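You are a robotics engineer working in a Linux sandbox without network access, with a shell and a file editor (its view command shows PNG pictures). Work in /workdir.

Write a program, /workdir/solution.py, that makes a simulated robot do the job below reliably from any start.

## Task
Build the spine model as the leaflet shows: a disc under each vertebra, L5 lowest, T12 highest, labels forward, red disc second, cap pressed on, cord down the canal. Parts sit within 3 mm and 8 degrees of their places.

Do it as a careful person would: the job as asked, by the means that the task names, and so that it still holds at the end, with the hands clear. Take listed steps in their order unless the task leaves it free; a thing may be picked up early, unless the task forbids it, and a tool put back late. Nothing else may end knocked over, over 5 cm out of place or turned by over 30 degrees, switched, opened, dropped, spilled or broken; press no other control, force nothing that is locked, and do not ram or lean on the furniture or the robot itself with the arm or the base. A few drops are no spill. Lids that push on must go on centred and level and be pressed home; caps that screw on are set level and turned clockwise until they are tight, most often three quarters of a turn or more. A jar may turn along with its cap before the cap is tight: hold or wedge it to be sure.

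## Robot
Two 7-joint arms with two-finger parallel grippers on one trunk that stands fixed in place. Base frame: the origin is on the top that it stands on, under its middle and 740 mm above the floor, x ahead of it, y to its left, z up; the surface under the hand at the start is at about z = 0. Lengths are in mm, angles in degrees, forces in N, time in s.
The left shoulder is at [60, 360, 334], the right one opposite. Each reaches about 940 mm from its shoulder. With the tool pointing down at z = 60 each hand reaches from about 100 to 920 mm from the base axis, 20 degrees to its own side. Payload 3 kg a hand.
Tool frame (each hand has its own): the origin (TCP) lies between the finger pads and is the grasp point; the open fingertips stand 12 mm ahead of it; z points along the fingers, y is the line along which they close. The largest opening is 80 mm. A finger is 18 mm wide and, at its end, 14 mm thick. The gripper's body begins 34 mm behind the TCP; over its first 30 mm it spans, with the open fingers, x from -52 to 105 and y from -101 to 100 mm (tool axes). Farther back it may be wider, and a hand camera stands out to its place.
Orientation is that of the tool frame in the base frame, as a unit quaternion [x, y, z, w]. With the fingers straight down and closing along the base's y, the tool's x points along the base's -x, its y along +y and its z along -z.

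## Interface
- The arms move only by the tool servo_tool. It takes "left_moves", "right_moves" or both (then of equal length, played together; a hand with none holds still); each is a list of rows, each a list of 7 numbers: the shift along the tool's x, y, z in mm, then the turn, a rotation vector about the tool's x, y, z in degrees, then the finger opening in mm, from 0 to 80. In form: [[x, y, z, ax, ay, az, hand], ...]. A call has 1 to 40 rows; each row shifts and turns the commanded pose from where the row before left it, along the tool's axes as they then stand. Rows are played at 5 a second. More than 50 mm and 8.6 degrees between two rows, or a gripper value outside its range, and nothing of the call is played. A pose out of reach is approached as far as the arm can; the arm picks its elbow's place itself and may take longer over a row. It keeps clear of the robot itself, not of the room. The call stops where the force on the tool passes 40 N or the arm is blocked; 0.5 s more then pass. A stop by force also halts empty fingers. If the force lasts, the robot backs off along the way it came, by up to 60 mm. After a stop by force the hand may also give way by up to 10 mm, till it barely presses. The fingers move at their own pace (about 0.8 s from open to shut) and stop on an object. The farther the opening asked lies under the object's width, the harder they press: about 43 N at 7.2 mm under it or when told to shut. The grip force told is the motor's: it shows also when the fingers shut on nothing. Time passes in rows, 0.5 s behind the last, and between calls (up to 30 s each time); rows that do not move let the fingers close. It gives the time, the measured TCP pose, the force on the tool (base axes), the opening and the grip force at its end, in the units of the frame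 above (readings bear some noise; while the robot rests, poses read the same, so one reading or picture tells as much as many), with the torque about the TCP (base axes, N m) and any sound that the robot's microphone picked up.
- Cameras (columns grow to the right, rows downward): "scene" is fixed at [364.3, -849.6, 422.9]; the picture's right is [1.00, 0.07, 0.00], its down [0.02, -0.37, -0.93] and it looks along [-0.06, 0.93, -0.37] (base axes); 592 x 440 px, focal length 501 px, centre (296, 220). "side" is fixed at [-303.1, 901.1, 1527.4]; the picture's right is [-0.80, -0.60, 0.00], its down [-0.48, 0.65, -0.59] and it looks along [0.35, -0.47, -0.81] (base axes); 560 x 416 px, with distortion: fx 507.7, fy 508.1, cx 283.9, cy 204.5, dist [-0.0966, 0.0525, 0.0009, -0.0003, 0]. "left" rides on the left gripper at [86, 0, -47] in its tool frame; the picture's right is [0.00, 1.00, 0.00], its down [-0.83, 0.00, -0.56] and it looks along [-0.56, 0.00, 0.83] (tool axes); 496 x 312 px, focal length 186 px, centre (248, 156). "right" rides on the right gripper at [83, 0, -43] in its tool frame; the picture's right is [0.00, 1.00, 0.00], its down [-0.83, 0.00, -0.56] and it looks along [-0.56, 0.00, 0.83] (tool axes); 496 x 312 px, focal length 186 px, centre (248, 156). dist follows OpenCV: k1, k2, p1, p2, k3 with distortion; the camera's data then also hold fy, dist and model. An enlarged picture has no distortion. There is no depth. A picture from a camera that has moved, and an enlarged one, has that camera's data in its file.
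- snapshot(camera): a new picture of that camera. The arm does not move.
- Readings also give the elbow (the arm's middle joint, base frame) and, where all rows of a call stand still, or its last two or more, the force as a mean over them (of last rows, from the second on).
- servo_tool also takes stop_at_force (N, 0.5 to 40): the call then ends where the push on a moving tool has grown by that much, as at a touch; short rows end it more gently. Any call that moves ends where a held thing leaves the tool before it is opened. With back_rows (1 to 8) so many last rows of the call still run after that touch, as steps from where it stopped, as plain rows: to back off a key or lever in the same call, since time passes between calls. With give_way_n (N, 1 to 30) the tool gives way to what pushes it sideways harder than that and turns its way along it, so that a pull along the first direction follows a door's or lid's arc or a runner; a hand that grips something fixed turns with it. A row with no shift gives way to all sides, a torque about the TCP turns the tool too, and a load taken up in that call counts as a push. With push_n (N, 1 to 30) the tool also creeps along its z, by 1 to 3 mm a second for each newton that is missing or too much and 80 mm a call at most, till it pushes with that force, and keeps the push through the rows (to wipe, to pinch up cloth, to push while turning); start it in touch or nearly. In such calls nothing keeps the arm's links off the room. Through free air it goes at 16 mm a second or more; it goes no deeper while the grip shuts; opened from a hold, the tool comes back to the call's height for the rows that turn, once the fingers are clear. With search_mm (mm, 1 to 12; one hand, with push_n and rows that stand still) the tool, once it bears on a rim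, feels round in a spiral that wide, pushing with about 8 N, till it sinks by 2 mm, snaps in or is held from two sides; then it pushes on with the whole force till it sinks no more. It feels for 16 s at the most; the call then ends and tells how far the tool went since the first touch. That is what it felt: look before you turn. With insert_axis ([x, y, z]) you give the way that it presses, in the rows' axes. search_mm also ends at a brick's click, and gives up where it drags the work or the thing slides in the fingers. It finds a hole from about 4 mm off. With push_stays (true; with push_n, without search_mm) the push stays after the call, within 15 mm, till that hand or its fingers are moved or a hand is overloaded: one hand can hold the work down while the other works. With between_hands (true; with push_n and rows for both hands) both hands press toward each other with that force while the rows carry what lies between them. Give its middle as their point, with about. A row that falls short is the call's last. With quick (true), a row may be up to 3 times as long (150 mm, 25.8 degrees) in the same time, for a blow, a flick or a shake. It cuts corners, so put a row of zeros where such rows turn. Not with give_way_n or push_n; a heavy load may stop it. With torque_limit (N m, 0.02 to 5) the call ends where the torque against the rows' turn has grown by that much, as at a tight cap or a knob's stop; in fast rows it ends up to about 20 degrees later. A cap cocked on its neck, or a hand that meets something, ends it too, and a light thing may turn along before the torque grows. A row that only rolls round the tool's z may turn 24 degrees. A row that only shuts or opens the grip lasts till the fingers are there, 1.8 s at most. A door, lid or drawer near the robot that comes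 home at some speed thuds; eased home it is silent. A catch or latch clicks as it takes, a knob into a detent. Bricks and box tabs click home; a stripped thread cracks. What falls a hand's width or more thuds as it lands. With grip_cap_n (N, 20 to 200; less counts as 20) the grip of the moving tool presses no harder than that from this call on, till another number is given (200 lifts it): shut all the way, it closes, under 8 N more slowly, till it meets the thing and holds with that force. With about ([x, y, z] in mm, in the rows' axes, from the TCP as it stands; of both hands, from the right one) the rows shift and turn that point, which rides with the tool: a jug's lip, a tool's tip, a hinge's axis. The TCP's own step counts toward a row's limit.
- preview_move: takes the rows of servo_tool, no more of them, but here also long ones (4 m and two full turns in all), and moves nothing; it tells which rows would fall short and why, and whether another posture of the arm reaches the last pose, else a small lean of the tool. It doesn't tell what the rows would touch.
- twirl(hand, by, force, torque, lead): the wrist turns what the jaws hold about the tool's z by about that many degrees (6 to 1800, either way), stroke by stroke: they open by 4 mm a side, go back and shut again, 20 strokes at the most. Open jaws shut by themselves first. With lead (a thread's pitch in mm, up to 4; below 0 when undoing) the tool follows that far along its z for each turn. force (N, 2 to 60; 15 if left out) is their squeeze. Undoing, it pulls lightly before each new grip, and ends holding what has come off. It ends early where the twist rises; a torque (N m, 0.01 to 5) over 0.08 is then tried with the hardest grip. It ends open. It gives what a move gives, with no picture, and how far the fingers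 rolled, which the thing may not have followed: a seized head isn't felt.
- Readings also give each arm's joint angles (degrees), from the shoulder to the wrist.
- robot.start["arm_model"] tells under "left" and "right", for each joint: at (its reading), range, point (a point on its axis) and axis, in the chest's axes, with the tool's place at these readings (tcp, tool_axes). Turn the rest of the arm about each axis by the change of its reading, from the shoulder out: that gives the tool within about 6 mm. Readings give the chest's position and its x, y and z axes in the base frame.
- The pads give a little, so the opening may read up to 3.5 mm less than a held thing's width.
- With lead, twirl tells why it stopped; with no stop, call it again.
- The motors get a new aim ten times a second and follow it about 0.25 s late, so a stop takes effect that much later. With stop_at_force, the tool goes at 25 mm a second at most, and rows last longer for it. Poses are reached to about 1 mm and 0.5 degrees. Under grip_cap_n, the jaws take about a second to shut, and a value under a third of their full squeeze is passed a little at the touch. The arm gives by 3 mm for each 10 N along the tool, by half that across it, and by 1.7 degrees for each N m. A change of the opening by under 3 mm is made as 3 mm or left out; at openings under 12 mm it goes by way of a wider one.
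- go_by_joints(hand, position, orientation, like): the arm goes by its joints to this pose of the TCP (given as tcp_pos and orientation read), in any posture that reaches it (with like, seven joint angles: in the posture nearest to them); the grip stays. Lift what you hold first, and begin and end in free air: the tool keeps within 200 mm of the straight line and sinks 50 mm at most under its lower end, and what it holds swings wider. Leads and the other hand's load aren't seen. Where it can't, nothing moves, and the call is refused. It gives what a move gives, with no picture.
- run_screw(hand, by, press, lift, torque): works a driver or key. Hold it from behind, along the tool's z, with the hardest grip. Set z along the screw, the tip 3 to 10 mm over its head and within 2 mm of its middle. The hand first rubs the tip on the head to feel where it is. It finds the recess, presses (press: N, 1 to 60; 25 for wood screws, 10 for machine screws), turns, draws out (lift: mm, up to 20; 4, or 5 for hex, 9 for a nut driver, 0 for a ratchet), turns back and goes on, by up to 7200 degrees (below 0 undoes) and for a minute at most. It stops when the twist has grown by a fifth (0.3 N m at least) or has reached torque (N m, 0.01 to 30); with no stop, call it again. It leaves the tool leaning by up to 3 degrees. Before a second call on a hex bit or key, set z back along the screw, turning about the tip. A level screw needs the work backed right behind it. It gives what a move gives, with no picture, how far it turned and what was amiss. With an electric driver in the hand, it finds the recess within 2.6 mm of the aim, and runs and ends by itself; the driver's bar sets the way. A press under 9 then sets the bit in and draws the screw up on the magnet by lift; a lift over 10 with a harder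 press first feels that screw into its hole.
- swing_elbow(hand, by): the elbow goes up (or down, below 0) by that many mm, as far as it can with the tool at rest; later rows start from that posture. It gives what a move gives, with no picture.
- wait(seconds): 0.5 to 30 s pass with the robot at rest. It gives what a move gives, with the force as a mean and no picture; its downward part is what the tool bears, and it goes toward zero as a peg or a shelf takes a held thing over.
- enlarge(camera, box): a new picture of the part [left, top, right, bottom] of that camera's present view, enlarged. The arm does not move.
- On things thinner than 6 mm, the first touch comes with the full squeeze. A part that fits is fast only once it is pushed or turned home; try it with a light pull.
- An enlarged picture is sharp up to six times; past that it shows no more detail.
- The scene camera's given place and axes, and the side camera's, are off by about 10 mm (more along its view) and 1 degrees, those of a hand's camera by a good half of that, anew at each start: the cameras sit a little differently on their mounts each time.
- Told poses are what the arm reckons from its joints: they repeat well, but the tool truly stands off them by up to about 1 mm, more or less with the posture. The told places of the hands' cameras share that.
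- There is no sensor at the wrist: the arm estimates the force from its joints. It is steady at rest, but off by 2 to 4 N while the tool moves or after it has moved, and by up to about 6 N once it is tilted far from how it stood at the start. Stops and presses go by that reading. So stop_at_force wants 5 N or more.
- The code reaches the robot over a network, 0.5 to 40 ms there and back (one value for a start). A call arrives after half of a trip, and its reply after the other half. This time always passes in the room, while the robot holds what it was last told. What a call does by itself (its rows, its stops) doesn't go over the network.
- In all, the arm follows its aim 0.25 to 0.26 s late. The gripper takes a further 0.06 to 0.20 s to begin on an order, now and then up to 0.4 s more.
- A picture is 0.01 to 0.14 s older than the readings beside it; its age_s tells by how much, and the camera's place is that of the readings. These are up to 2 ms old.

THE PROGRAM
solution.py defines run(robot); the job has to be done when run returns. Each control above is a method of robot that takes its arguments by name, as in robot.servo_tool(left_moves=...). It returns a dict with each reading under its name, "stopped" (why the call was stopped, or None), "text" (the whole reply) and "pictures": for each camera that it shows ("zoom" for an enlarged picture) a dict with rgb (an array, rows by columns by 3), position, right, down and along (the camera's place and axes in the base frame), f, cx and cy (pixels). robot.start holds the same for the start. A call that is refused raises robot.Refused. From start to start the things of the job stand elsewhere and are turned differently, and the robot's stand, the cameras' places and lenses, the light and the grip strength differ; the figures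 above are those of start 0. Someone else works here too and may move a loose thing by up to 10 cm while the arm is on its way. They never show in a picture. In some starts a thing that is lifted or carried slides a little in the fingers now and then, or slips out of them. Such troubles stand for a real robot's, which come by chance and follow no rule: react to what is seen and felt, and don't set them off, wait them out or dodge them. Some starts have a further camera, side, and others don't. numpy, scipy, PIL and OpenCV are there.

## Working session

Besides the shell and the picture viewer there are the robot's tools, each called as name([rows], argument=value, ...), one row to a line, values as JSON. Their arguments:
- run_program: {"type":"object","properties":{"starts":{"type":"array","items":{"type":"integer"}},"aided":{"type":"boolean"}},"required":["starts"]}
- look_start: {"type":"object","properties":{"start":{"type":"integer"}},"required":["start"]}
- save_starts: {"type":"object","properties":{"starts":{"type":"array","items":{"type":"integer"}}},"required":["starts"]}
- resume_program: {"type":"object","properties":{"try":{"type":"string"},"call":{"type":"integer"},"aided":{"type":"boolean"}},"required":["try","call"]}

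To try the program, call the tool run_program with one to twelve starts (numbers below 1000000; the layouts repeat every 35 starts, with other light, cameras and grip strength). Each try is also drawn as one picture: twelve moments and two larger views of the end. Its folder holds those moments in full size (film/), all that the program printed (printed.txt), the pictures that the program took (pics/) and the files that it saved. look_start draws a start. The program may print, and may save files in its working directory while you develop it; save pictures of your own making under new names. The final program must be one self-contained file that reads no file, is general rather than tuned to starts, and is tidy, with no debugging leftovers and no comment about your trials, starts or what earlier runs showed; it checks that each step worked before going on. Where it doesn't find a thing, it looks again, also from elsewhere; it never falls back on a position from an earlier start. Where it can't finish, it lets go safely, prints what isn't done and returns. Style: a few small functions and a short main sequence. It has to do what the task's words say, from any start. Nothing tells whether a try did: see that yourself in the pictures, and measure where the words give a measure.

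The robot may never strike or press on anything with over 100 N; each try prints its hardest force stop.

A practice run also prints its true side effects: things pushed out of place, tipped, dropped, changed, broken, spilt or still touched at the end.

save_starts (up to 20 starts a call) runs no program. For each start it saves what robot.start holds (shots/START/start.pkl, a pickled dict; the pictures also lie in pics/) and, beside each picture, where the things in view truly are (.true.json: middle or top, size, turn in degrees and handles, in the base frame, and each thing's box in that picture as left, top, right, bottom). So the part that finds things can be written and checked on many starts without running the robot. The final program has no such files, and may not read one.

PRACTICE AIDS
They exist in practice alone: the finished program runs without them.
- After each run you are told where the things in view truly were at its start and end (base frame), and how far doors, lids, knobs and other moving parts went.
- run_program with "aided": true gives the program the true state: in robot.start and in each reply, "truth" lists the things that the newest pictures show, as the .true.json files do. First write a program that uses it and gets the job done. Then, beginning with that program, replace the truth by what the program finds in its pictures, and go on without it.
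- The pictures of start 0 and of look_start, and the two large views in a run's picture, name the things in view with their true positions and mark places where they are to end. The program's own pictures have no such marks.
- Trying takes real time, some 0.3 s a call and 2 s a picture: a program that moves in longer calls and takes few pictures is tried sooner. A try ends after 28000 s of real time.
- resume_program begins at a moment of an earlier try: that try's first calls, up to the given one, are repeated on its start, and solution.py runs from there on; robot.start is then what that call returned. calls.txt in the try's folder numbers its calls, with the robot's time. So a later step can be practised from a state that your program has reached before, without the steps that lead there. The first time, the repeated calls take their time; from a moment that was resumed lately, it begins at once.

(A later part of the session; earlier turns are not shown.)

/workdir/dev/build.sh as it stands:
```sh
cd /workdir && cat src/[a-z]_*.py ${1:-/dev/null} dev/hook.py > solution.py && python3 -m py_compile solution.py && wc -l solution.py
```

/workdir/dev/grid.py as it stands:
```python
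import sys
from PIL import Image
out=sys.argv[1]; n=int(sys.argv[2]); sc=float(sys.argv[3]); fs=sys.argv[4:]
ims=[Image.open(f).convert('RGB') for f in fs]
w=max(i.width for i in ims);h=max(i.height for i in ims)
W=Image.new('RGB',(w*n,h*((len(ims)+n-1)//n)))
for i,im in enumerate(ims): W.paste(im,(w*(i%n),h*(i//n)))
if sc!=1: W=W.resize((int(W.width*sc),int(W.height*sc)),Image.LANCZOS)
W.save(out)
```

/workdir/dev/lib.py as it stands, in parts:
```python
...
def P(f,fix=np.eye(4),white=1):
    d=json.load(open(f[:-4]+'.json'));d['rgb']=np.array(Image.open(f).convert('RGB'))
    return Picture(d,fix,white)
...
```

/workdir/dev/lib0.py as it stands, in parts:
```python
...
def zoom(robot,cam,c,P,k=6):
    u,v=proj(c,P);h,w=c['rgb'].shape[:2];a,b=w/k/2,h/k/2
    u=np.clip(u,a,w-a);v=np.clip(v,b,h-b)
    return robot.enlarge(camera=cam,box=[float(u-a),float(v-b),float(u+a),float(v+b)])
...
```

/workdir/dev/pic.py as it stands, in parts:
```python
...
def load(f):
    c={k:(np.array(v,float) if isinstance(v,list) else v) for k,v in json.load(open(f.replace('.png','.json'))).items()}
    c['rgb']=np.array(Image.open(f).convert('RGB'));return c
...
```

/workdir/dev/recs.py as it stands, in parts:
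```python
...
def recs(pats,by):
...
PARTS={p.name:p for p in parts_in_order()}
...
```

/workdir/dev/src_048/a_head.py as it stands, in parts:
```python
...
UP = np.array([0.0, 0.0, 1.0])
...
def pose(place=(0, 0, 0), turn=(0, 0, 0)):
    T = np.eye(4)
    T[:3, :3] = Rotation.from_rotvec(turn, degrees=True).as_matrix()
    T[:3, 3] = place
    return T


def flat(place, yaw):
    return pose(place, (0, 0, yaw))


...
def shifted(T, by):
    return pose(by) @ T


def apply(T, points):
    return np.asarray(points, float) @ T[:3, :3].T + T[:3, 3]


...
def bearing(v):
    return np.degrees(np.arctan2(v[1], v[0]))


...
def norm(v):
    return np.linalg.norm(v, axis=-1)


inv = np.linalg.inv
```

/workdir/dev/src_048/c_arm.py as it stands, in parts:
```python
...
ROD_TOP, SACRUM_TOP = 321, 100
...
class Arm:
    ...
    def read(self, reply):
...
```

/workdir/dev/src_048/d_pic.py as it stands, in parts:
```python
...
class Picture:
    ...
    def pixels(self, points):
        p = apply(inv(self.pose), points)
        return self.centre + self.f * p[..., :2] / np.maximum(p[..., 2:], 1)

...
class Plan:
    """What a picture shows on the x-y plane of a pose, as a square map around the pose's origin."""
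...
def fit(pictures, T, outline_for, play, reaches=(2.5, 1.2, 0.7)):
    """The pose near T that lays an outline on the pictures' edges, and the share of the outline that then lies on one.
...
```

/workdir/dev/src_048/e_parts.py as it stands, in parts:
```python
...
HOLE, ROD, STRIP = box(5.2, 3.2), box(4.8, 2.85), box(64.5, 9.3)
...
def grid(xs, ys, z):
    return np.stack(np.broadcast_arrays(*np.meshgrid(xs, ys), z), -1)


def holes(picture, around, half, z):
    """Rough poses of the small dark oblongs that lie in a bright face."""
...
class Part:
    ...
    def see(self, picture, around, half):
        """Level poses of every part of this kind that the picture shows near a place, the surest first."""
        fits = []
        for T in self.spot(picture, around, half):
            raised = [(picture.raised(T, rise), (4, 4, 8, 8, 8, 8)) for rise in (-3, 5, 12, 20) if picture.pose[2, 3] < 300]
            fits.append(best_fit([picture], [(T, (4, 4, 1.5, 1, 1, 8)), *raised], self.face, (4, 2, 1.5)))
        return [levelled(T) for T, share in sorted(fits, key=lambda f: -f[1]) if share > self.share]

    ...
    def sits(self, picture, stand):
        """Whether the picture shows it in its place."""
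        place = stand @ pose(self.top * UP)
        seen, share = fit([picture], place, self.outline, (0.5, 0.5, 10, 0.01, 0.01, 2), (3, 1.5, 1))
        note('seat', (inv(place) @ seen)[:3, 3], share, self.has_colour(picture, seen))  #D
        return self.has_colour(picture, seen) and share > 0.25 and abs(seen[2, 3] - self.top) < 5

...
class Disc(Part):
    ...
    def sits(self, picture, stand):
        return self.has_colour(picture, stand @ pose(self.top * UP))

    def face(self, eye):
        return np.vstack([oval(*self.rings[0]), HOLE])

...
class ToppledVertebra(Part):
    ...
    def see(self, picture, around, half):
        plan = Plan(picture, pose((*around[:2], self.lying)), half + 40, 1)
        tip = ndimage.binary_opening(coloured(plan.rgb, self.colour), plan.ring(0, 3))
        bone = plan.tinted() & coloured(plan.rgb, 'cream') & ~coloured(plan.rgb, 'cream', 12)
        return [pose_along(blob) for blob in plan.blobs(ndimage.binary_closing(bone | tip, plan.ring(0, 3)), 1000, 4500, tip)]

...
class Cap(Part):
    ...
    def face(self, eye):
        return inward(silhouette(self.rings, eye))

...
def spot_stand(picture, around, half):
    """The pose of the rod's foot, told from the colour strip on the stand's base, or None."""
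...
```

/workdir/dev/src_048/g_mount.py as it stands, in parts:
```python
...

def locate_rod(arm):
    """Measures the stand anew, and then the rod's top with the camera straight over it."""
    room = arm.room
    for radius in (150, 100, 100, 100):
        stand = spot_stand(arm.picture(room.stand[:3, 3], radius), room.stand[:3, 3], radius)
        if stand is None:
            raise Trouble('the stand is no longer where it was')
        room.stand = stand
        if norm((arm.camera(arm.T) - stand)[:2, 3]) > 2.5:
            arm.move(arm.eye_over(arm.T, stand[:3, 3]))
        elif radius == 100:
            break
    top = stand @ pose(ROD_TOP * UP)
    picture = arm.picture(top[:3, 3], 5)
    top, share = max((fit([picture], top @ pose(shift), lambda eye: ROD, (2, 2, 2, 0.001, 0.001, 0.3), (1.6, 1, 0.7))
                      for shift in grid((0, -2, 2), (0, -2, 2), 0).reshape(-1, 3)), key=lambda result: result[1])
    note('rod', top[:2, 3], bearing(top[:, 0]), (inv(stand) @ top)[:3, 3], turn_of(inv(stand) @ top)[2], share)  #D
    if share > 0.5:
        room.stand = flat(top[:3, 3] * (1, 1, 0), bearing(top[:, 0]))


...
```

View /workdir/pics/a.png

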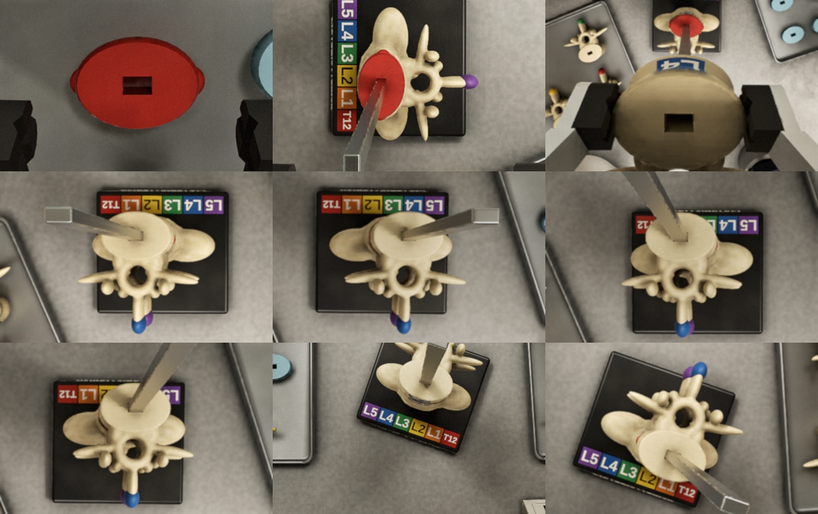

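```bash
cd /workdir && sh dev/build.sh; sed -n '/^def fit/,/^def best_fit/p;/^def best_fit/,/^$/p;/^def silhouette/,/^$/p;/^def coloured/,/^$/p' src/d_pic.py; cat dev/t_seat.py; ls runs/*/rec.pkl | wc -l
```

```text
1527 solution.py
def coloured(rgb, colour, pale=1):
    hue, tolerance, least = COLOURS[colour]
    h, s, v = cv2.split(cv2.cvtColor(rgb, cv2.COLOR_RGB2HSV))
    return (np.abs((h - hue + 180) % 360 - 180) < tolerance) & (s > least * pale) & (v > 25)

def silhouette(rings, eye):
    """The outline that a pile of level ovals shows to an eye above it."""
    ovals = np.array([oval(*ring) for ring in rings])
    rays = ovals[:, :, 0] - eye
    outermost = np.argmax((rays * ovals[:, :, 1]).sum(-1) / -rays[..., 2], 0)
    return ovals[outermost, np.arange(len(outermost))]

def fit(pictures, T, outline_for, play, reaches=(2.5, 1.2, 0.7)):
    """The pose near T that lays an outline on the pictures' edges, and the share of the outline that then lies on one.

    outline_for gives the outline for an eye at a place in the thing's frame; play tells how far each of the
    pose's three shifts and three turns may be off.
    """
    change = np.zeros(6)
    for reach in reaches:
        now, matches, count = T @ pose(change[:3], change[3:]), [], 0
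        for picture in pictures:
            whole = outline_for(apply(inv(now), picture.pose[:3, 3]))
            outline, seen = edges(picture, now, whole, reach)
            at, along = (picture.pixels(apply(now, seen + k * np.cross(UP, outline[:, 1]))) for k in (0, 1))
            across = (along - at)[:, ::-1] * (1, -1) / norm(along - at)[:, None] ** 2
            matches.append((picture, outline[:, 0], at, across))
            count += len(whole)

        def misses(x):
            moved = T @ pose(x[:3], x[3:])
            return np.concatenate([((picture.pixels(apply(moved, points)) - at) * across).sum(1)
                                   for picture, points, at, across in matches]) * 5 / reach
        change = least_squares(lambda x: np.append(2 * x / play, tamed(misses(x))), change, ftol=1e-4).x
    return T @ pose(change[:3], change[3:]), np.sum(np.abs(misses(change)) < 2) / count


def best_fit(pictures, guesses, outline_for, reaches):
def best_fit(pictures, guesses, outline_for, reaches):
    """The fit from the first guess (a pose and its play), unless it is poor and that from another one is clearly better."""
    first, share = fit(pictures, guesses[0][0], outline_for, guesses[0][1], reaches)
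    others = [fit(pictures, T, outline_for, play, reaches) for T, play in guesses[1:] if share < 0.75]
    return max((other for other in others if other[1] > share + 0.1), key=lambda other: other[1], default=(first, share))

exec(open('dev/recs.py').read())
R=[]
for r in recs(['042*','033*','026*','025*'],('in_place',)):
    if r['part']!='the cord': continue
    c=PARTS['the cord'];p=pic_of(r)
    R.append([c.sits(p,shifted(r['room']['stand'],dz*UP)) for dz in (0,-10,-15,-20,-30)])
print(np.mean(R,0))
72
```

run_program(starts=[116], aided=true)

```text
start 116: the program ran to its end; ended at 908 s after 782 calls; force stops 0; side effects: none; picture: runs/049_start116/film.png
truly, at the start (base frame, mm): sacrum stand middle [328.0, 52.0, 161.0], turned 71.0 degrees; spinal disc middle [236.0, -324.0, 9.0], turned 78.0 degrees; purple-tipped vertebra middle [349.0, 353.0, 20.0], turned -81.0 degrees; bulging disc middle [301.0, -206.0, 9.0], turned -96.0 degrees; blue-tipped vertebra middle [235.0, 442.0, 20.0], turned -90.0 degrees; spinal disc middle [233.0, -140.0, 9.0], turned -86.0 degrees; green-tipped vertebra middle [356.0, 251.0, 20.0], turned -86.0 degrees; spinal disc middle [301.0, -272.0, 9.0], turned -81.0 degrees; yellow-tipped vertebra middle [242.0, 346.0, 20.0], turned -81.0 degrees; spinal disc middle [233.0, -206.0, 9.0], turned -96.0 degrees; orange-tipped vertebra middle [348.0, 473.0, 20.0], turned -104.0 degrees; spinal disc middle [301.0, -140.0, 9.0], turned -86.0 degrees; red-tipped vertebra middle [249.0, 244.0, 20.0], turned -86.0 degrees; spinal cord rod middle [381.0, -228.0, 18.0], turned 180.0 degrees; end cap middle [221.0, -396.0, 12.0], turned -81.0 degrees; health booklet middle [684.0, 274.0, 388.0], turned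 -90.0 degrees
truly, at the end (base frame, mm): sacrum stand middle [328.0, 51.0, 161.0], turned 72.0 degrees; spinal disc middle [338.0, 48.0, 207.0], turned 72.0 degrees; purple-tipped vertebra middle [314.0, 58.0, 125.0], turned 68.0 degrees; bulging disc middle [338.0, 48.0, 139.0], turned -107.0 degrees; blue-tipped vertebra middle [313.0, 56.0, 159.0], turned 72.0 degrees; spinal disc middle [338.0, 48.0, 274.0], turned -108.0 degrees; green-tipped vertebra middle [313.0, 56.0, 193.0], turned 72.0 degrees; spinal disc middle [338.0, 48.0, 105.0], turned -108.0 degrees; yellow-tipped vertebra middle [313.0, 56.0, 227.0], turned 71.0 degrees; spinal disc middle [338.0, 48.0, 173.0], turned -105.0 degrees; orange-tipped vertebra middle [313.0, 57.0, 261.0], turned 71.0 degrees; spinal disc middle [338.0, 48.0, 240.0], turned 72.0 degrees; red-tipped vertebra middle [312.0, 56.0, 294.0], turned 72.0 degrees; spinal cord rod middle [313.0, 57.0, 224.0], turned -44.0 degrees; end cap middle [338.0, 48.0, 317.0], turned -99.0 degrees; health booklet middle [684.0, 274.0, 388.0], turned -90.0 degrees
The spine model is built.
```

```bash
cd /workdir && cp dev/solution_048.py solution.py && cat dev/recs.py; grep -n "seat\|\] rod\|calibrated" runs/049_start116/log.txt | cut -c1-170; cat runs/048_start116/pics/278_zoom.json | head -c 900; sed -n '/^class Picture/,/^class Plan/p;/^def edges/,/^def fit/p' src/d_pic.py
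```

```text
exec(open('dev/lib.py').read())
import pickle,os
def recs(pats,by):
    for pat in pats:
        for d in sorted(glob.glob(f'runs/{pat}')):
            if not os.path.exists(d+'/rec.pkl'): continue
            n=[int(l.split()[0]) for l in open(f'{d}/calls.txt') if 'enlarge' in l or 'snapshot' in l]
            fs=sorted([f for f in glob.glob(f'{d}/pics/*.png') if '/000_' not in f],key=lambda f:int(os.path.basename(f).split('_')[0]))
            total=len(open(f'{d}/calls.txt').readlines());last=int(re.findall(r'^\[(\d+) ',open(d+'/log.txt').read(),re.M)[-1])
            files=dict(zip([k-total+last for k in n[::-1]],fs[::-1]));f=open(d+'/rec.pkl','rb')
            while True:
                try: r=pickle.load(f)
                except Exception: break
                if r['by'] in by and r['n'] in files:
                    r['file']=files[r['n']];r['id']=f"{d[5:].replace('start','')}:{r['n']}";yield r
PARTS={p.name:p for p in parts_in_order()}
def pic_of(r): return P(r['file'],r['fix'],r['white'])
def miss(r,part,T):
    key = {'the cap': 'cap', 'the cord': 'cord'}.get(part.name) or (part.colour + '-tip' if isinstance(part, Vertebra) else 'disc')
    mid = (0, 93, 0) if key == 'cord' else (0, 26.5, -8.5) if 'tip' in key else (0, 0, -part.height / 2)
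    things = r['truth']; things = things['things'] if isinstance(things, dict) else things
    t = min([t for t in things if key in t['name']], key=lambda t: norm(t['centre'] - apply(T, mid)))
    H=flat((0,0,0),bearing(r['tool'][:,1])-90)
    return np.append(apply(inv(H),t['centre']-apply(T,mid)),(t['yaw'] - bearing(T[:, 0]) + 90) % 180 - 90)
3:[43 45s] calibrated right 11 [ 1.01  0.95 -3.95 -0.27  0.12  0.02] [ 301.73 -205.88   13.7 ] [-0.11 -0.32  0.68] 0.12
4:[70 72s] calibrated left 11 [ 1.67 -2.46  9.19 -0.2  -0.29 -0.64] [323.66 349.23  27.36] [ 0.96 -0.07  1.5 ] 0.18
12:[96 103s] rod [337.69  48.53] 71.05 [ -0.44   0.77 322.78] 0.03 0.85
26:[138 151s] rod [337.32  49.29] 71.52 [ -0.29   0.3  322.75] 0.01 0.92
32:[150 166s] seat [0.27 0.35 1.03] 0.51 True
42:[184 204s] rod [337.64  48.43] 71.85 [  0.13   0.45 323.04] -0.01 0.94
58:[236 265s] rod [337.56  49.21] 71.49 [ -1.18   0.62 323.14] -0.0 0.67
63:[248 280s] seat [-0.09  0.63  1.02] 0.59 True
73:[281 316s] rod [337.68  48.48] 71.34 [ -0.96   1.04 322.66] 0.02 0.88
86:[321 364s] rod [337.53  49.18] 71.1 [ -1.82  -0.17 323.13] 0.03 0.96
91:[335 381s] seat [0.05 0.22 1.58] 0.56 True
105:[376 423s] rod [337.86  48.41] 71.17 [ -1.06   0.86 322.97] 0.01 0.96
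120:[426 482s] rod [337.66  49.12] 70.93 [ -1.27  -0.21 320.72] 0.04 0.96
128:[441 504s] seat [0.09 0.27 0.2 ] 0.59 True
142:[487 557s] rod [337.85  48.73] 71.35 [ -0.35   0.65 323.07] 0.0 0.94
155:[531 607s] rod [337.87  49.12] 71.5 [ -1.11   0.47 323.12] -0.0 0.96
160:[545 623s] seat [ 0.28  0.08 -0.39] 0.73 True
170:[576 656s] rod [338.03  48.37] 71.48 [ -0.09   0.75 322.87] 0.01 1.0
183:[618 704s] rod [338.1   48.77] 71.54 [ -1.16   0.35 321.32] -0.0 0.96
188:[631 718s] seat [-0.11  0.2  -0.52] 0.75 True
206:[689 786s] rod [338.23  48.29] 71.52 [ -0.57   0.92 321.29] -0.0 1.0
219:[709 803s] seat [ 0.99  0.01 -3.74] 0.94 True
{"position": [304.9, 3.9, 486.1], "right": [-0.3334, -0.9428, 0.0016], "down": [-0.942, 0.3332, 0.0405], "along": [-0.0387, 0.012, -0.9992], "f": 803.0, "cx": 389.8, "cy": 192.0, "age_s": 0.03}class Picture:
    def __init__(self, data, fix=np.eye(4), white=1):
        self.rgb = np.minimum((data['rgb'] + 1.0) / white, 256 / np.max(white)).astype(np.float32)
        self.f, self.centre = data['f'], np.array([data['cx'], data['cy']])
        self.told = told_pose(data)
        self.pose = self.told @ fix

    def pixels(self, points):
        p = apply(inv(self.pose), points)
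        return self.centre + self.f * p[..., :2] / np.maximum(p[..., 2:], 1)

    def colours(self, points):
        """The colour seen at each point of a grid of points; black outside the picture."""
        return cv2.remap(self.rgb, (self.pixels(points) - 0.5).astype(np.float32), None, cv2.INTER_LINEAR)

    def raised(self, T, by):
        """The pose, moved along the line of sight till it lies so much higher."""
        sight = (self.pose - T)[:3, 3]
        return shifted(T, sight * by / sight[2])

    def without_greys(self):
        tints = copy(self)
        tints.rgb = self.rgb - self.rgb.min(2, keepdims=True) + 1
        return tints


def coloured(rgb, colour, pale=1):
    hue, tolerance, least = COLOURS[colour]
    h, s, v = cv2.split(cv2.cvtColor(rgb, cv2.COLOR_RGB2HSV))
    return (np.abs((h - hue + 180) % 360 - 180) < tolerance) & (s > least * pale) & (v > 25)


class Plan:
def edges(picture, T, outline, reach):
    """The outline's points that have an edge within reach, and for each the first clear one along its normal."""
    points, normals = outline[:, :1], outline[:, 1:]
    pixel = norm((picture.pose - T)[:3, 3]) / picture.f
    blur = max(0.7 * pixel, reach / 12)
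    steps = np.arange(-reach - 2 * blur, reach + 2 * blur, blur / 4)
    strips = [picture.colours(apply(T, points + steps[:, None] * normals + k * blur * np.cross(UP, normals)))
              for k in (-2, -1, 0, 1, 2)]
    slope = norm(ndimage.gaussian_filter1d(np.log(np.mean(strips, 0) + 30), 4, axis=1, order=1))
    peak = (slope > np.roll(slope, 1, 1)) & (slope >= np.roll(slope, -1, 1)) & (np.abs(steps) <= reach)
    clear = peak & (slope > np.maximum(0.008, 0.45 * (slope * peak).max(1, keepdims=True)))
    found = clear.any(1) & (np.min(strips, (0, 2, 3)) > 0)
    return outline[found], (points[:, 0] + steps[clear.argmax(1), None] * normals[:, 0])[found]


def tamed(misses):
    """Misses over 1 count for little more than 1."""
    return misses / (1 + misses ** 2) ** 0.4


def fit(pictures, T, outline_for, play, reaches=(2.5, 1.2, 0.7)):
```

```bash
cd /workdir && cat dev/lib.py; cat > dev/t_116.py <<'E'
exec(open('dev/recs.py').read())
np.set_printoptions(precision=2,suppress=True)
def note(*a): print('   ',*a)
fix=pose((1.67,-2.46,9.19),(-0.2,-0.29,-0.64));stand=flat((337.56,49.21,0),71.4)
f=open('runs/049_start116/rec.pkl','rb')
while True:
    r=pickle.load(f)
    if r['side']=='left' and r['by']=='in_place': break
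part=PARTS['L4']
for k in (278,281,284,287,418):
    p=P(f'runs/048_start116/pics/{k}_zoom.png',r['fix'],r['white']);print(k,p.pose[:3,3]);print(part.sits(p,stand))
    for dz in (-6,-3,3,6,9,12,15):
        place=stand@pose((part.top+dz)*UP)
        seen,share=fit([p],place,part.outline,(0.5,0.5,10,0.01,0.01,2),(3,1.5,1));print('      ',dz,(seen-stand)[2,3]-part.top,share)
E
OMP_NUM_THREADS=1 python3 dev/t_116.py
```

```text
import sys,json,glob,re; sys.path.insert(0,'dev')
from pic import sheet
def note(*a): print(*a)
exec(''.join(open(f).read() for f in sorted(glob.glob('src/[a-z]_*.py'))))
from PIL import Image
np.set_printoptions(precision=2,suppress=True,linewidth=200)
def P(f,fix=np.eye(4),white=1):
    d=json.load(open(f[:-4]+'.json'));d['rgb']=np.array(Image.open(f).convert('RGB'))
    return Picture(d,fix,white)
def u8(a): return np.clip(a,0,255).astype(np.uint8)
def fixes(run):
    out={}
    for l in open(f'runs/{run}/log.txt'):
        m=re.search(r'calibrated (\w+) \d+ \[([^\]]*)\]',l)
        if m: v=np.array(m[2].split(),float);out[m[1]]=pose(v[:3],v[3:])
    return out
278 [306.3    1.62 476.82]
    seat [ 0.47 -0.7   1.88] 0.5561224489795918 True
True
       -6 1.780769347374303 0.5816326530612245
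       -3 1.8724473687318266 0.5612244897959183
       3 1.9979234798907441 0.5561224489795918
       6 1.890258114929452 0.5561224489795918
       9 1.9438724231317792 0.5357142857142857
       12 2.00677861702556 0.5357142857142857
       15 2.017608956339842 0.5459183673469388
281 [342.32 105.82 476.94]
    seat [ 1.02 -0.78  1.3 ] 0.5918367346938775 True
True
       -6 1.3828628634406925 0.576530612244898
       -3 1.2463465860124074 0.5714285714285714
       3 1.265894877740834 0.5816326530612245
       6 1.302108025815329 0.5867346938775511
       9 1.2995026689297333 0.5867346938775511
       12 1.3952456839807894 0.5867346938775511
       15 4.6044951232794915 0.3520408163265306
284 [275.4   34.09 475.43]
    seat [ 0.45 -0.07  3.63] 0.5969387755102041 True
True
       -6 3.4475816692321075 0.5969387755102041
       -3 3.4750207561671402 0.5969387755102041
       3 3.6740726337385183 0.5969387755102041
       6 3.6880677685377066 0.5969387755102041
       9 3.6739769879963546 0.5969387755102041
       12 3.6683804615534825 0.5969387755102041
       15 3.9150832899443913 0.5969387755102041
287 [299.21  99.8  475.21]
    seat [1.23 0.24 2.2 ] 0.6224489795918368 True
True
       -6 1.9263208538740173 0.6020408163265306
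       -3 2.004552126555609 0.6020408163265306
       3 2.208829042311095 0.6122448979591837
       6 2.237451342145391 0.6224489795918368
       9 2.355405766295547 0.6224489795918368
       12 2.210018030070813 0.6122448979591837
       15 14.12576931107887 0.23979591836734693
418 [301.93   3.98 476.59]
    seat [-0.06 -1.31  1.74] 0.5867346938775511 True
True
       -6 1.5923219353998945 0.5816326530612245
       -3 1.7173985264839757 0.5867346938775511
       3 1.9836766312680254 0.5867346938775511
       6 1.931746951069016 0.5867346938775511
       9 1.9893896184857454 0.5867346938775511
       12 2.1759438110120186 0.5867346938775511
       15 2.0942186880610905 0.5816326530612245
```

```bash
cd /workdir && cat > dev/t_116b.py <<'E'
exec(open('dev/recs.py').read())
D='runs/048_start116/pics/'
def note(*a): print('   ',*a)
p=P(D+'019_left.png')
rgb=Plan(p,pose(p.pose[:3,3]*(1,1,0)-(80,0,0)),180,4).rgb.reshape(-1,3);white=np.median(rgb/rgb[:,1:2],0);print(white)
part=PARTS['L5'];T=part.see(P(D+'056_zoom.png',white=white),np.array([300,359,15.]),160)[0];print(T[:3,3])
views=[];points=part.face(None)[::6,0]
def misses(x):
    for picture,_ in views: picture.pose=picture.told@pose(x[:3],x[3:6])
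    moved=apply(T@pose(x[6:9],x[9:]),points)
    return np.concatenate([x/(8,8,8,0.6,0.6,0.6,20,20,5,2,2,5)]+[np.ravel(picture.pixels(moved)-seen)*picture.pose[2,3]/picture.f/0.5 for picture,seen in views])
x=np.zeros(12);fix=np.eye(4)
for k in (58,61,63,65,68,70,72,75,77,79,82):
    now=T@pose(x[6:9],x[9:]);picture=P(D+f'{k:03d}_zoom.png',fix,white)
    for hole in holes(picture,now[:3,3],30,now[2,3]):
        seen,share=fit([picture],shifted(now,(hole-now)[:3,3]),part.face,(3,3,8,1,1,3))
        if share>0.6:
            views.append((picture,picture.pixels(apply(seen,points))));x=least_squares(misses,x).x;fix=pose(x[:3],x[3:6])
print(len(views),x,misses(x)[12:].std()*.5)
stand=flat((337.56,49.21,0),71.4)
for k in (155,156,157,260,261,262):
    p=P(D+f'{k}_zoom.png',fix,white)
    if k in (157,262):
        top=stand@pose(ROD_TOP*UP)
        top,share=max((fit([p],top@pose(shift),lambda eye:ROD,(2,2,2,0.001,0.001,0.3),(1.6,1,0.7)) for shift in grid((0,-2,2),(0,-2,2),0).reshape(-1,3)),key=lambda r:r[1])
        print(k,'rod',top[:3,3],bearing(top[:,0]),share);stand=flat(top[:3,3]*(1,1,0),bearing(top[:,0]))
    else:
        stand=spot_stand(p,stand[:3,3],100);print(k,stand[:2,3],bearing(stand[:,0]))
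for k in (278,281,284,287,418): print(k,PARTS['L4'].sits(P(D+f'{k}_zoom.png',fix,white),stand))
for k in (278,281,284,287,418):
    p=P(D+f'{k}_zoom.png',fix,white);print(k,p.pose[:3,3])
E
OMP_NUM_THREADS=1 python3 dev/t_116b.py; sed -n 255,300p runs/048_start116/calls.txt | tr '\n' ';'
```

```text
[1.04 1.   0.93]
[322.91 347.54  28.75]
11 [ 1.71 -2.36  9.02 -0.16 -0.26 -0.6  -1.73  0.86 -0.86  0.51  0.12  0.62] 0.17911972030739837
155 [337.69  49.71] 72.57737759131619
156 [337.59  49.3 ] 72.18345890638456
157 rod [337.38  48.96 322.85] 72.15204372102369 0.9583333333333334
260 [339.85  50.56] 70.73196999574269
261 [338.86  49.04] 70.68594345948664
262 rod [342.89  47.63 320.59] 70.68555730367684 0.6666666666666666
    seat [  0.06   0.72 -10.49] 0.20918367346938777 True
278 False
    seat [-0.52  0.73 -6.33] 0.20918367346938777 True
281 False
    seat [ 0.44  0.22 -7.27] 0.20918367346938777 True
284 False
    seat [-0.55  0.19 -6.59] 0.23469387755102042 True
287 False
    seat [-0.06  0.02  4.38] 0.1836734693877551 True
418 False
278 [306.2    1.61 476.99]
281 [342.22 105.81 477.11]
284 [275.3   34.07 475.6 ]
287 [299.11  99.78 475.38]
418 [302.03   4.03 476.76]
255 294.8 s go_by_joints;256 295.8 s go_by_joints;257 296.9 s go_by_joints;258 298.0 s go_by_joints;259 299.0 s go_by_joints;260 300.0 s go_by_joints;261 301.1 s go_by_joints;262 302.1 s go_by_joints;263 302.9 s servo_tool;264 306.5 s servo_tool;265 306.5 s enlarge;266 310.0 s servo_tool;267 311.5 s servo_tool;268 312.5 s servo_tool;269 313.2 s servo_tool;270 313.3 s enlarge;271 313.3 s enlarge;272 313.4 s enlarge;273 313.5 s enlarge;274 313.5 s enlarge;275 313.6 s enlarge;276 313.6 s enlarge;277 313.7 s enlarge;278 313.7 s enlarge;279 313.8 s enlarge;280 313.8 s enlarge;281 313.9 s enlarge;282 313.9 s enlarge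;283 314.0 s enlarge;284 314.1 s enlarge;285 314.1 s enlarge;286 314.2 s enlarge;287 314.2 s enlarge;288 314.3 s enlarge;289 314.3 s enlarge;290 314.4 s enlarge;291 314.4 s enlarge;292 314.5 s enlarge;293 314.6 s enlarge;294 314.6 s enlarge;295 314.7 s enlarge;296 316.4 s servo_tool;297 317.2 s servo_tool;298 317.2 s enlarge;299 317.2 s enlarge;300 317.3 s enlarge;
```

```bash
cd /workdir && P=runs/048_start116/pics; rm -f pics/a.png; python3 dev/grid.py pics/a.png 2 0.9 $P/261_zoom.png $P/262_zoom.png $P/157_zoom.png $P/209_zoom.png; python3 - <<'E'
import glob,re,numpy as np
R=[]
for f in sorted(glob.glob('runs/0[2-4]*/log.txt')):
    if int(f[5:8])<25: continue
    L=[(l,re.findall(r'-?\d+\.?\d*',l.split('] rod')[1])) for l in open(f) if '] rod ' in l]
    if len(L)<5: continue
    A=np.array([[float(x) for x in v] for l,v in L])
    for k,a in enumerate(A):
        nb=np.median(A[max(0,k-2):k+3,:2],0)
        R.append((np.linalg.norm(a[:2]-nb),np.linalg.norm(a[3:5]),a[-1],k,f))
d=np.array([r[:3] for r in R]);print(len(d),np.quantile(d[:,0],[.5,.9,.99,1]),np.quantile(d[:,1],[.5,.9,.99,1]),np.quantile(d[:,2],[0,.01,.05,.1,.5]))
for r in sorted(R,reverse=True)[:12]: print(r)
print()
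for r in sorted(R,key=lambda r:r[2])[:12]: print(r)
E
```

```text
493 [0.20248457 0.48007771 0.85173824 1.20415946] [0.7427651  1.35579711 1.91445171 3.32453004] [0.58   0.6684 0.77   0.83   0.98  ]
(np.float64(1.2041594578792323), np.float64(1.9870832896484234), np.float64(1.0), 6, 'runs/042_start84/log.txt')
(np.float64(1.06), np.float64(0.87), np.float64(1.0), 4, 'runs/028_start35/log.txt')
(np.float64(0.9445236894858766), np.float64(0.4159326868617084), np.float64(0.94), 11, 'runs/042_start84/log.txt')
(np.float64(0.8883692925804939), np.float64(1.1981652640600127), np.float64(1.0), 10, 'runs/042_start84/log.txt')
(np.float64(0.8872992730753149), np.float64(0.3361547262794322), np.float64(1.0), 0, 'runs/042_start79/log.txt')
(np.float64(0.8486459803710851), np.float64(1.3961733416735904), np.float64(0.92), 10, 'runs/033_start102/log.txt')
(np.float64(0.84037194146395), np.float64(0.7343704787094862), np.float64(1.0), 11, 'runs/033_start102/log.txt')
(np.float64(0.8015609770940576), np.float64(0.21470910553583888), np.float64(0.94), 8, 'runs/033_start102/log.txt')
(np.float64(0.7558438992278623), np.float64(1.4761097520171051), np.float64(0.98), 2, 'runs/042_start84/log.txt')
(np.float64(0.7400000000000091), np.float64(1.8288794383446931), np.float64(1.0), 7, 'runs/028_start35/log.txt')
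(np.float64(0.7387827826905492), np.float64(1.0068763578513502), np.float64(0.98), 5, 'runs/042_start84/log.txt')
(np.float64(0.733348484691964), np.float64(1.3482581355215328), np.float64(0.69), 12, 'runs/042_start83/log.txt')

(np.float64(0.28071337695236787), np.float64(0.7920227269466451), np.float64(0.58), 3, 'runs/025_start67/log.txt')
(np.float64(0.120000000000001), np.float64(1.1314592347937242), np.float64(0.58), 3, 'runs/026_start30/log.txt')
(np.float64(0.4687216658103081), np.float64(0.12806248474865697), np.float64(0.6), 12, 'runs/033_start70/log.txt')
(np.float64(0.28000000000000114), np.float64(0.826196102629394), np.float64(0.65), 3, 'runs/026_start21/log.txt')
(np.float64(0.4235858826731193), np.float64(0.5015974481593781), np.float64(0.65), 1, 'runs/033_start74/log.txt')
(np.float64(0.2860069929215145), np.float64(0.6212889826803627), np.float64(0.67), 3, 'runs/026_start24/log.txt')
(np.float64(0.030000000000001137), np.float64(1.3329666162361307), np.float64(0.67), 3, 'runs/049_start116/log.txt')
(np.float64(0.11999999999999744), np.float64(0.35693136595149494), np.float64(0.69), 3, 'runs/025_start26/log.txt')
(np.float64(0.0), np.float64(0.6972087205421343), np.float64(0.69), 3, 'runs/026_start20/log.txt')
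(np.float64(0.3466987164671864), np.float64(1.715925406304132), np.float64(0.69), 3, 'runs/033_start76/log.txt')
(np.float64(0.21840329667841796), np.float64(1.6211107303327557), np.float64(0.69), 11, 'runs/042_start79/log.txt')
(np.float64(0.2915475947422572), np.float64(0.208806130178211), np.float64(0.69), 12, 'runs/042_start82/log.txt')
```

View /workdir/pics/a.png

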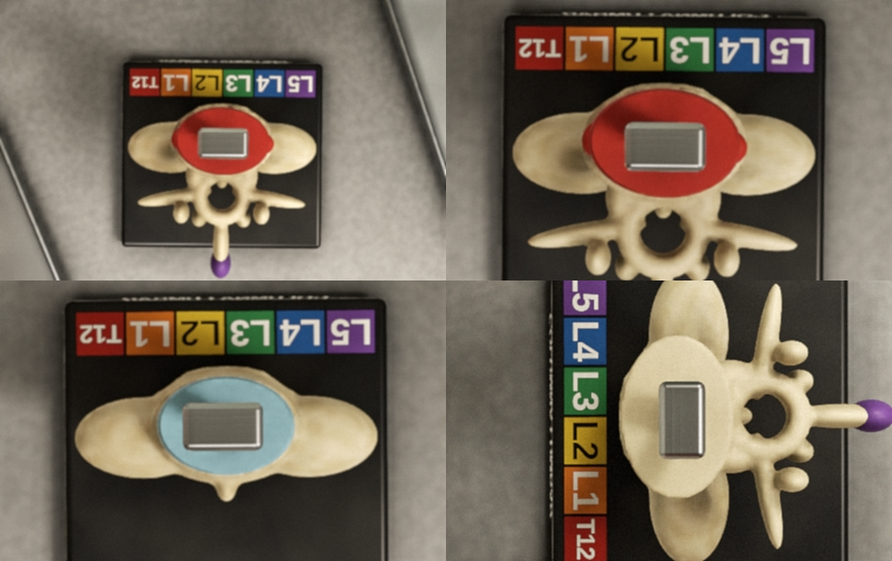

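```bash
cd /workdir && cat > dev/t_116c.py <<'E'
exec(open('dev/t_116b.py').read().split("stand=flat((337.56")[0])
for k0,k in ((261,262),(156,157)):
  stand=spot_stand(P(D+f'{k0}_zoom.png',fix,white),np.array([338,49,0.]),100)
  p=P(D+f'{k}_zoom.png',fix,white);top=stand@pose(ROD_TOP*UP)
  for shift in grid((0,-2,2),(0,-2,2),0).reshape(-1,3):
    t,s=fit([p],top@pose(shift),lambda eye:ROD,(2,2,2,0.001,0.001,0.3),(1.6,1,0.7));print(k,shift,t[:3,3],(inv(top)@t)[:3,3],round(s,2))
E
OMP_NUM_THREADS=1 python3 dev/t_116c.py; sed -n '/^def box/,/^$/p;/^def inward/,/^$/p;/^def line/,/^$/p' src/d_pic.py; ls -d runs/*/pics | wc -l; ls -d runs/*/pics | tr '\n' ' '
```

```text
[1.04 1.   0.93]
[322.91 347.54  28.75]
11 [ 1.71 -2.36  9.02 -0.16 -0.26 -0.6  -1.73  0.86 -0.86  0.51  0.12  0.62] 0.17911972030739837
262 [0 0 0] [338.32  49.33 322.66] [0.09 0.61 1.66] 0.52
262 [-2  0  0] [338.3   49.3  322.91] [0.06 0.62 1.91] 0.58
262 [2 0 0] [337.99  49.46 322.49] [0.11 0.95 1.49] 0.54
262 [ 0 -2  0] [342.89  47.64 320.7 ] [ 0.02 -4.27 -0.3 ] 0.65
262 [-2 -2  0] [342.07  45.31 320.9 ] [-2.46 -4.27 -0.1 ] 0.5
262 [ 2 -2  0] [343.75  50.09 321.06] [ 2.61 -4.27  0.06] 0.54
262 [0 2 0] [338.3   49.33 322.77] [0.09 0.62 1.77] 0.56
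262 [-2  2  0] [337.99  49.44 322.73] [0.09 0.95 1.73] 0.56
262 [2 2 0] [337.99  49.47 322.37] [0.12 0.97 1.37] 0.54
157 [0 0 0] [337.38  48.96 322.89] [-0.4   0.1   1.89] 0.96
157 [-2  0  0] [337.38  48.96 322.81] [-0.4   0.11  1.81] 0.96
157 [2 0 0] [338.39  52.18 321.5 ] [2.97 0.12 0.5 ] 0.56
157 [ 0 -2  0] [340.45  48.08 321.32] [-0.3  -3.09  0.32] 0.33
157 [-2 -2  0] [340.44  48.03 321.46] [-0.35 -3.09  0.46] 0.33
157 [ 2 -2  0] [341.5   51.1  321.12] [ 2.9  -3.16  0.12] 0.25
157 [0 2 0] [334.6   49.86 321.57] [-0.4   3.03  0.57] 0.4
157 [-2  2  0] [334.58  49.83 321.47] [-0.43  3.03  0.47] 0.4
157 [2 2 0] [335.41  52.72 321.09] [2.58 3.13 0.09] 0.27
def line(a, b, n):
    normal = np.cross(UP, np.subtract(b, a))
    return np.stack(np.broadcast_arrays(np.linspace(a, b, n + 2)[1:-1], normal / norm(normal)), 1)

def box(a, b):
    corners = np.array([(a, b, 0), (-a, b, 0), (-a, -b, 0), (a, -b, 0), (a, b, 0)])
    return np.vstack([line(p, q, int(1.6 * norm(q - p))) for p, q in zip(corners, corners[1:])])

def inward(outline):
    return outline * [[1], [-1]]

14
runs/002_start1/pics runs/048_start105/pics runs/048_start107/pics runs/048_start109/pics runs/048_start110/pics runs/048_start111/pics runs/048_start112/pics runs/048_start113/pics runs/048_start114/pics runs/048_start115/pics runs/048_start116/pics runs/048_start117/pics runs/048_start118/pics runs/049_start116/pics 
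```

```bash
cd /workdir && python3 - <<'E'
f='src/f_job.py' if 'def locate_rod' in open('src/f_job.py').read() else 'src/g_mount.py'
s=open(f).read()
a='''    top, share = max((fit([picture], top @ pose(shift), lambda eye: ROD, (2, 2, 2, 0.001, 0.001, 0.3), (1.6, 1, 0.7))
                      for shift in grid((0, -2, 2), (0, -2, 2), 0).reshape(-1, 3)), key=lambda result: result[1])
'''
b='''    fits = [fit([picture], top @ pose(shift), lambda eye: ROD, (2, 2, 2, 0.001, 0.001, 0.3), (1.6, 1, 0.7))
            for shift in grid((0, -2, 2), (0, -2, 2), 0).reshape(-1, 3)]
    # The parts under the rod's top have edges too, so a fit counts for less the farther it lies from the expected place.
    top, share = max(fits, key=lambda found: found[1] - 0.06 * norm((found[0] - stand)[:2, 3]))
'''
assert s.count(a)==1;open(f,'w').write(s.replace(a,b))
E
cat > dev/t_rod.py <<'E'
exec(open('dev/recs.py').read())
def note(*a): pass
n=ch=0;Ds=[]
for d in sorted(glob.glob('runs/048_*')):
    fs=sorted([f for f in glob.glob(f'{d}/pics/*zoom.png')],key=lambda f:int(os.path.basename(f).split('_')[0]))
    J=[json.load(open(f[:-4]+'.json')) for f in fs]
    for k in range(1,len(fs)):
        a,b=J[k-1],J[k]
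        if norm(np.subtract(a['position'],b['position']))>0.3 or b['f']<1.2*a['f'] or not 380<b['position'][2]<560 or b['along'][2]>-0.85: continue
        c=np.array(b['position'])*(1,1,0);p0,p=P(fs[k-1]),P(fs[k])
        if abs(b['f']-J[k]['f'])>1 or b['f']<1400: continue
        stand=spot_stand(p0,c,100)
        if stand is None or norm(stand[:2,3]-c[:2])>14: continue
        top=stand@pose(ROD_TOP*UP)
        fits=[fit([p],top@pose(s),lambda eye:ROD,(2,2,2,0.001,0.001,0.3),(1.6,1,0.7)) for s in grid((0,-2,2),(0,-2,2),0).reshape(-1,3)]
        old=max(fits,key=lambda f:f[1]);new=max(fits,key=lambda f:f[1]-0.06*norm((f[0]-stand)[:2,3]))
        n+=1;Ds.append(norm((new[0]-stand)[:2,3]))
        if norm((old[0]-new[0])[:2,3])>0.5: print(fs[k],(inv(top)@old[0])[:3,3],old[1],(inv(top)@new[0])[:3,3],new[1])
print(n,np.quantile(Ds,[.5,.9,1]))
E
OMP_NUM_THREADS=1 timeout 550 python3 dev/t_rod.py; cat runs/048_start116/pics/26[12]_zoom.json
```

```text
{"position": [337.2, 51.6, 453.3], "right": [-0.3292, -0.9443, 0.0053], "down": [-0.9442, 0.3292, 0.0057], "along": [-0.0071, -0.0032, -1.0], "f": 692.8, "cx": 248.0, "cy": 161.6, "age_s": 0.043}{"position": [337.2, 51.5, 453.5], "right": [-0.3292, -0.9442, 0.0053], "down": [-0.9442, 0.3292, 0.0059], "along": [-0.0073, -0.0031, -1.0], "f": 1116.1, "cx": 244.1, "cy": 166.8, "age_s": 0.03}Traceback (most recent call last):
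  File "/workdir/dev/t_rod.py", line 19, in <module>
    print(n,np.quantile(Ds,[.5,.9,1]))
            ~~~~~~~~~~~^^^^^^^^^^^^^^
    return _quantile_unchecked(
        a, q, axis, out, overwrite_input, method, keepdims, weights)
    return _ureduce(a,
                    func=_quantile_ureduce_func,
    ...<5 lines>...
                    overwrite_input=overwrite_input,
                    method=method)
    r = func(a, **kwargs)
    result = _quantile(arr,
                       quantiles=q,
    ...<2 lines>...
                       out=out,
                       weights=wgt)
    slices_having_nans = np.isnan(arr[-1, ...])
                                  ~~~^^^^^^^^^
IndexError: index -1 is out of bounds for axis 0 with size 0
```

```bash
cd /workdir && sed -i "s/b\['f'\]<1400/b['f']<950/" dev/t_rod.py && OMP_NUM_THREADS=1 timeout 550 python3 dev/t_rod.py; diff -r dev/src_048 src
```

```text
runs/048_start109/pics/250_zoom.png [-0.79 -1.58  0.75] 0.5208333333333334 [-0.79 -1.01  0.9 ] 0.5
runs/048_start114/pics/100_zoom.png [ 2.73 -3.6  -1.12] 0.6666666666666666 [2.37 1.53 0.91] 0.5833333333333334
runs/048_start114/pics/145_zoom.png [-0.92 -1.25 -0.15] 0.375 [0.37 1.14 0.06] 0.3541666666666667
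runs/048_start114/pics/296_zoom.png [ 2.56 -3.67  0.23] 0.625 [2.37 1.14 1.38] 0.5208333333333334
runs/048_start114/pics/332_zoom.png [-3.27 -3.46 -0.34] 0.4166666666666667 [-0.49  2.04  0.47] 0.3958333333333333
runs/048_start116/pics/157_zoom.png [ 0.2  -3.39 -0.24] 0.625 [-0.43  1.54  1.25] 0.5625
runs/048_start117/pics/157_zoom.png [ 0.61 -0.14  1.13] 0.6875 [-0.12 -0.13  1.45] 0.6666666666666666
143 [2.36 3.68 5.15]
diff -r dev/src_048/g_mount.py src/g_mount.py
20,21c20,23
<     top, share = max((fit([picture], top @ pose(shift), lambda eye: ROD, (2, 2, 2, 0.001, 0.001, 0.3), (1.6, 1, 0.7))
<                       for shift in grid((0, -2, 2), (0, -2, 2), 0).reshape(-1, 3)), key=lambda result: result[1])
---
>     fits = [fit([picture], top @ pose(shift), lambda eye: ROD, (2, 2, 2, 0.001, 0.001, 0.3), (1.6, 1, 0.7))
>             for shift in grid((0, -2, 2), (0, -2, 2), 0).reshape(-1, 3)]
>     # The parts under the rod's top have edges too, so a fit counts for less the farther it lies from the expected place.
>     top, share = max(fits, key=lambda found: found[1] - 0.06 * norm((found[0] - stand)[:2, 3]))
```

```bash
cd /workdir && python3 dev/final.py && cp solution.py dev/solution_050.py && rm -rf dev/src_050 && cp -r src dev/src_050 && python3 -m py_compile solution.py && diff dev/solution_048.py solution.py; python3 -c "print([(s,s%35) for s in (119,3515,7016,10518,14020,17521,21024,24526,28027,31530,35031,38503)])"
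```

```text
unused ['_', '__init__', 'run']
long calibrate 26
1449 lines; widest 130
1263,1264c1263,1266
<     top, share = max((fit([picture], top @ pose(shift), lambda eye: ROD, (2, 2, 2, 0.001, 0.001, 0.3), (1.6, 1, 0.7))
<                       for shift in grid((0, -2, 2), (0, -2, 2), 0).reshape(-1, 3)), key=lambda result: result[1])
---
>     fits = [fit([picture], top @ pose(shift), lambda eye: ROD, (2, 2, 2, 0.001, 0.001, 0.3), (1.6, 1, 0.7))
>             for shift in grid((0, -2, 2), (0, -2, 2), 0).reshape(-1, 3)]
>     # The parts under the rod's top have edges too, so a fit counts for less the farther it lies from the expected place.
>     top, share = max(fits, key=lambda found: found[1] - 0.06 * norm((found[0] - stand)[:2, 3]))
[(119, 14), (3515, 15), (7016, 16), (10518, 18), (14020, 20), (17521, 21), (21024, 24), (24526, 26), (28027, 27), (31530, 30), (35031, 31), (38503, 3)]
```

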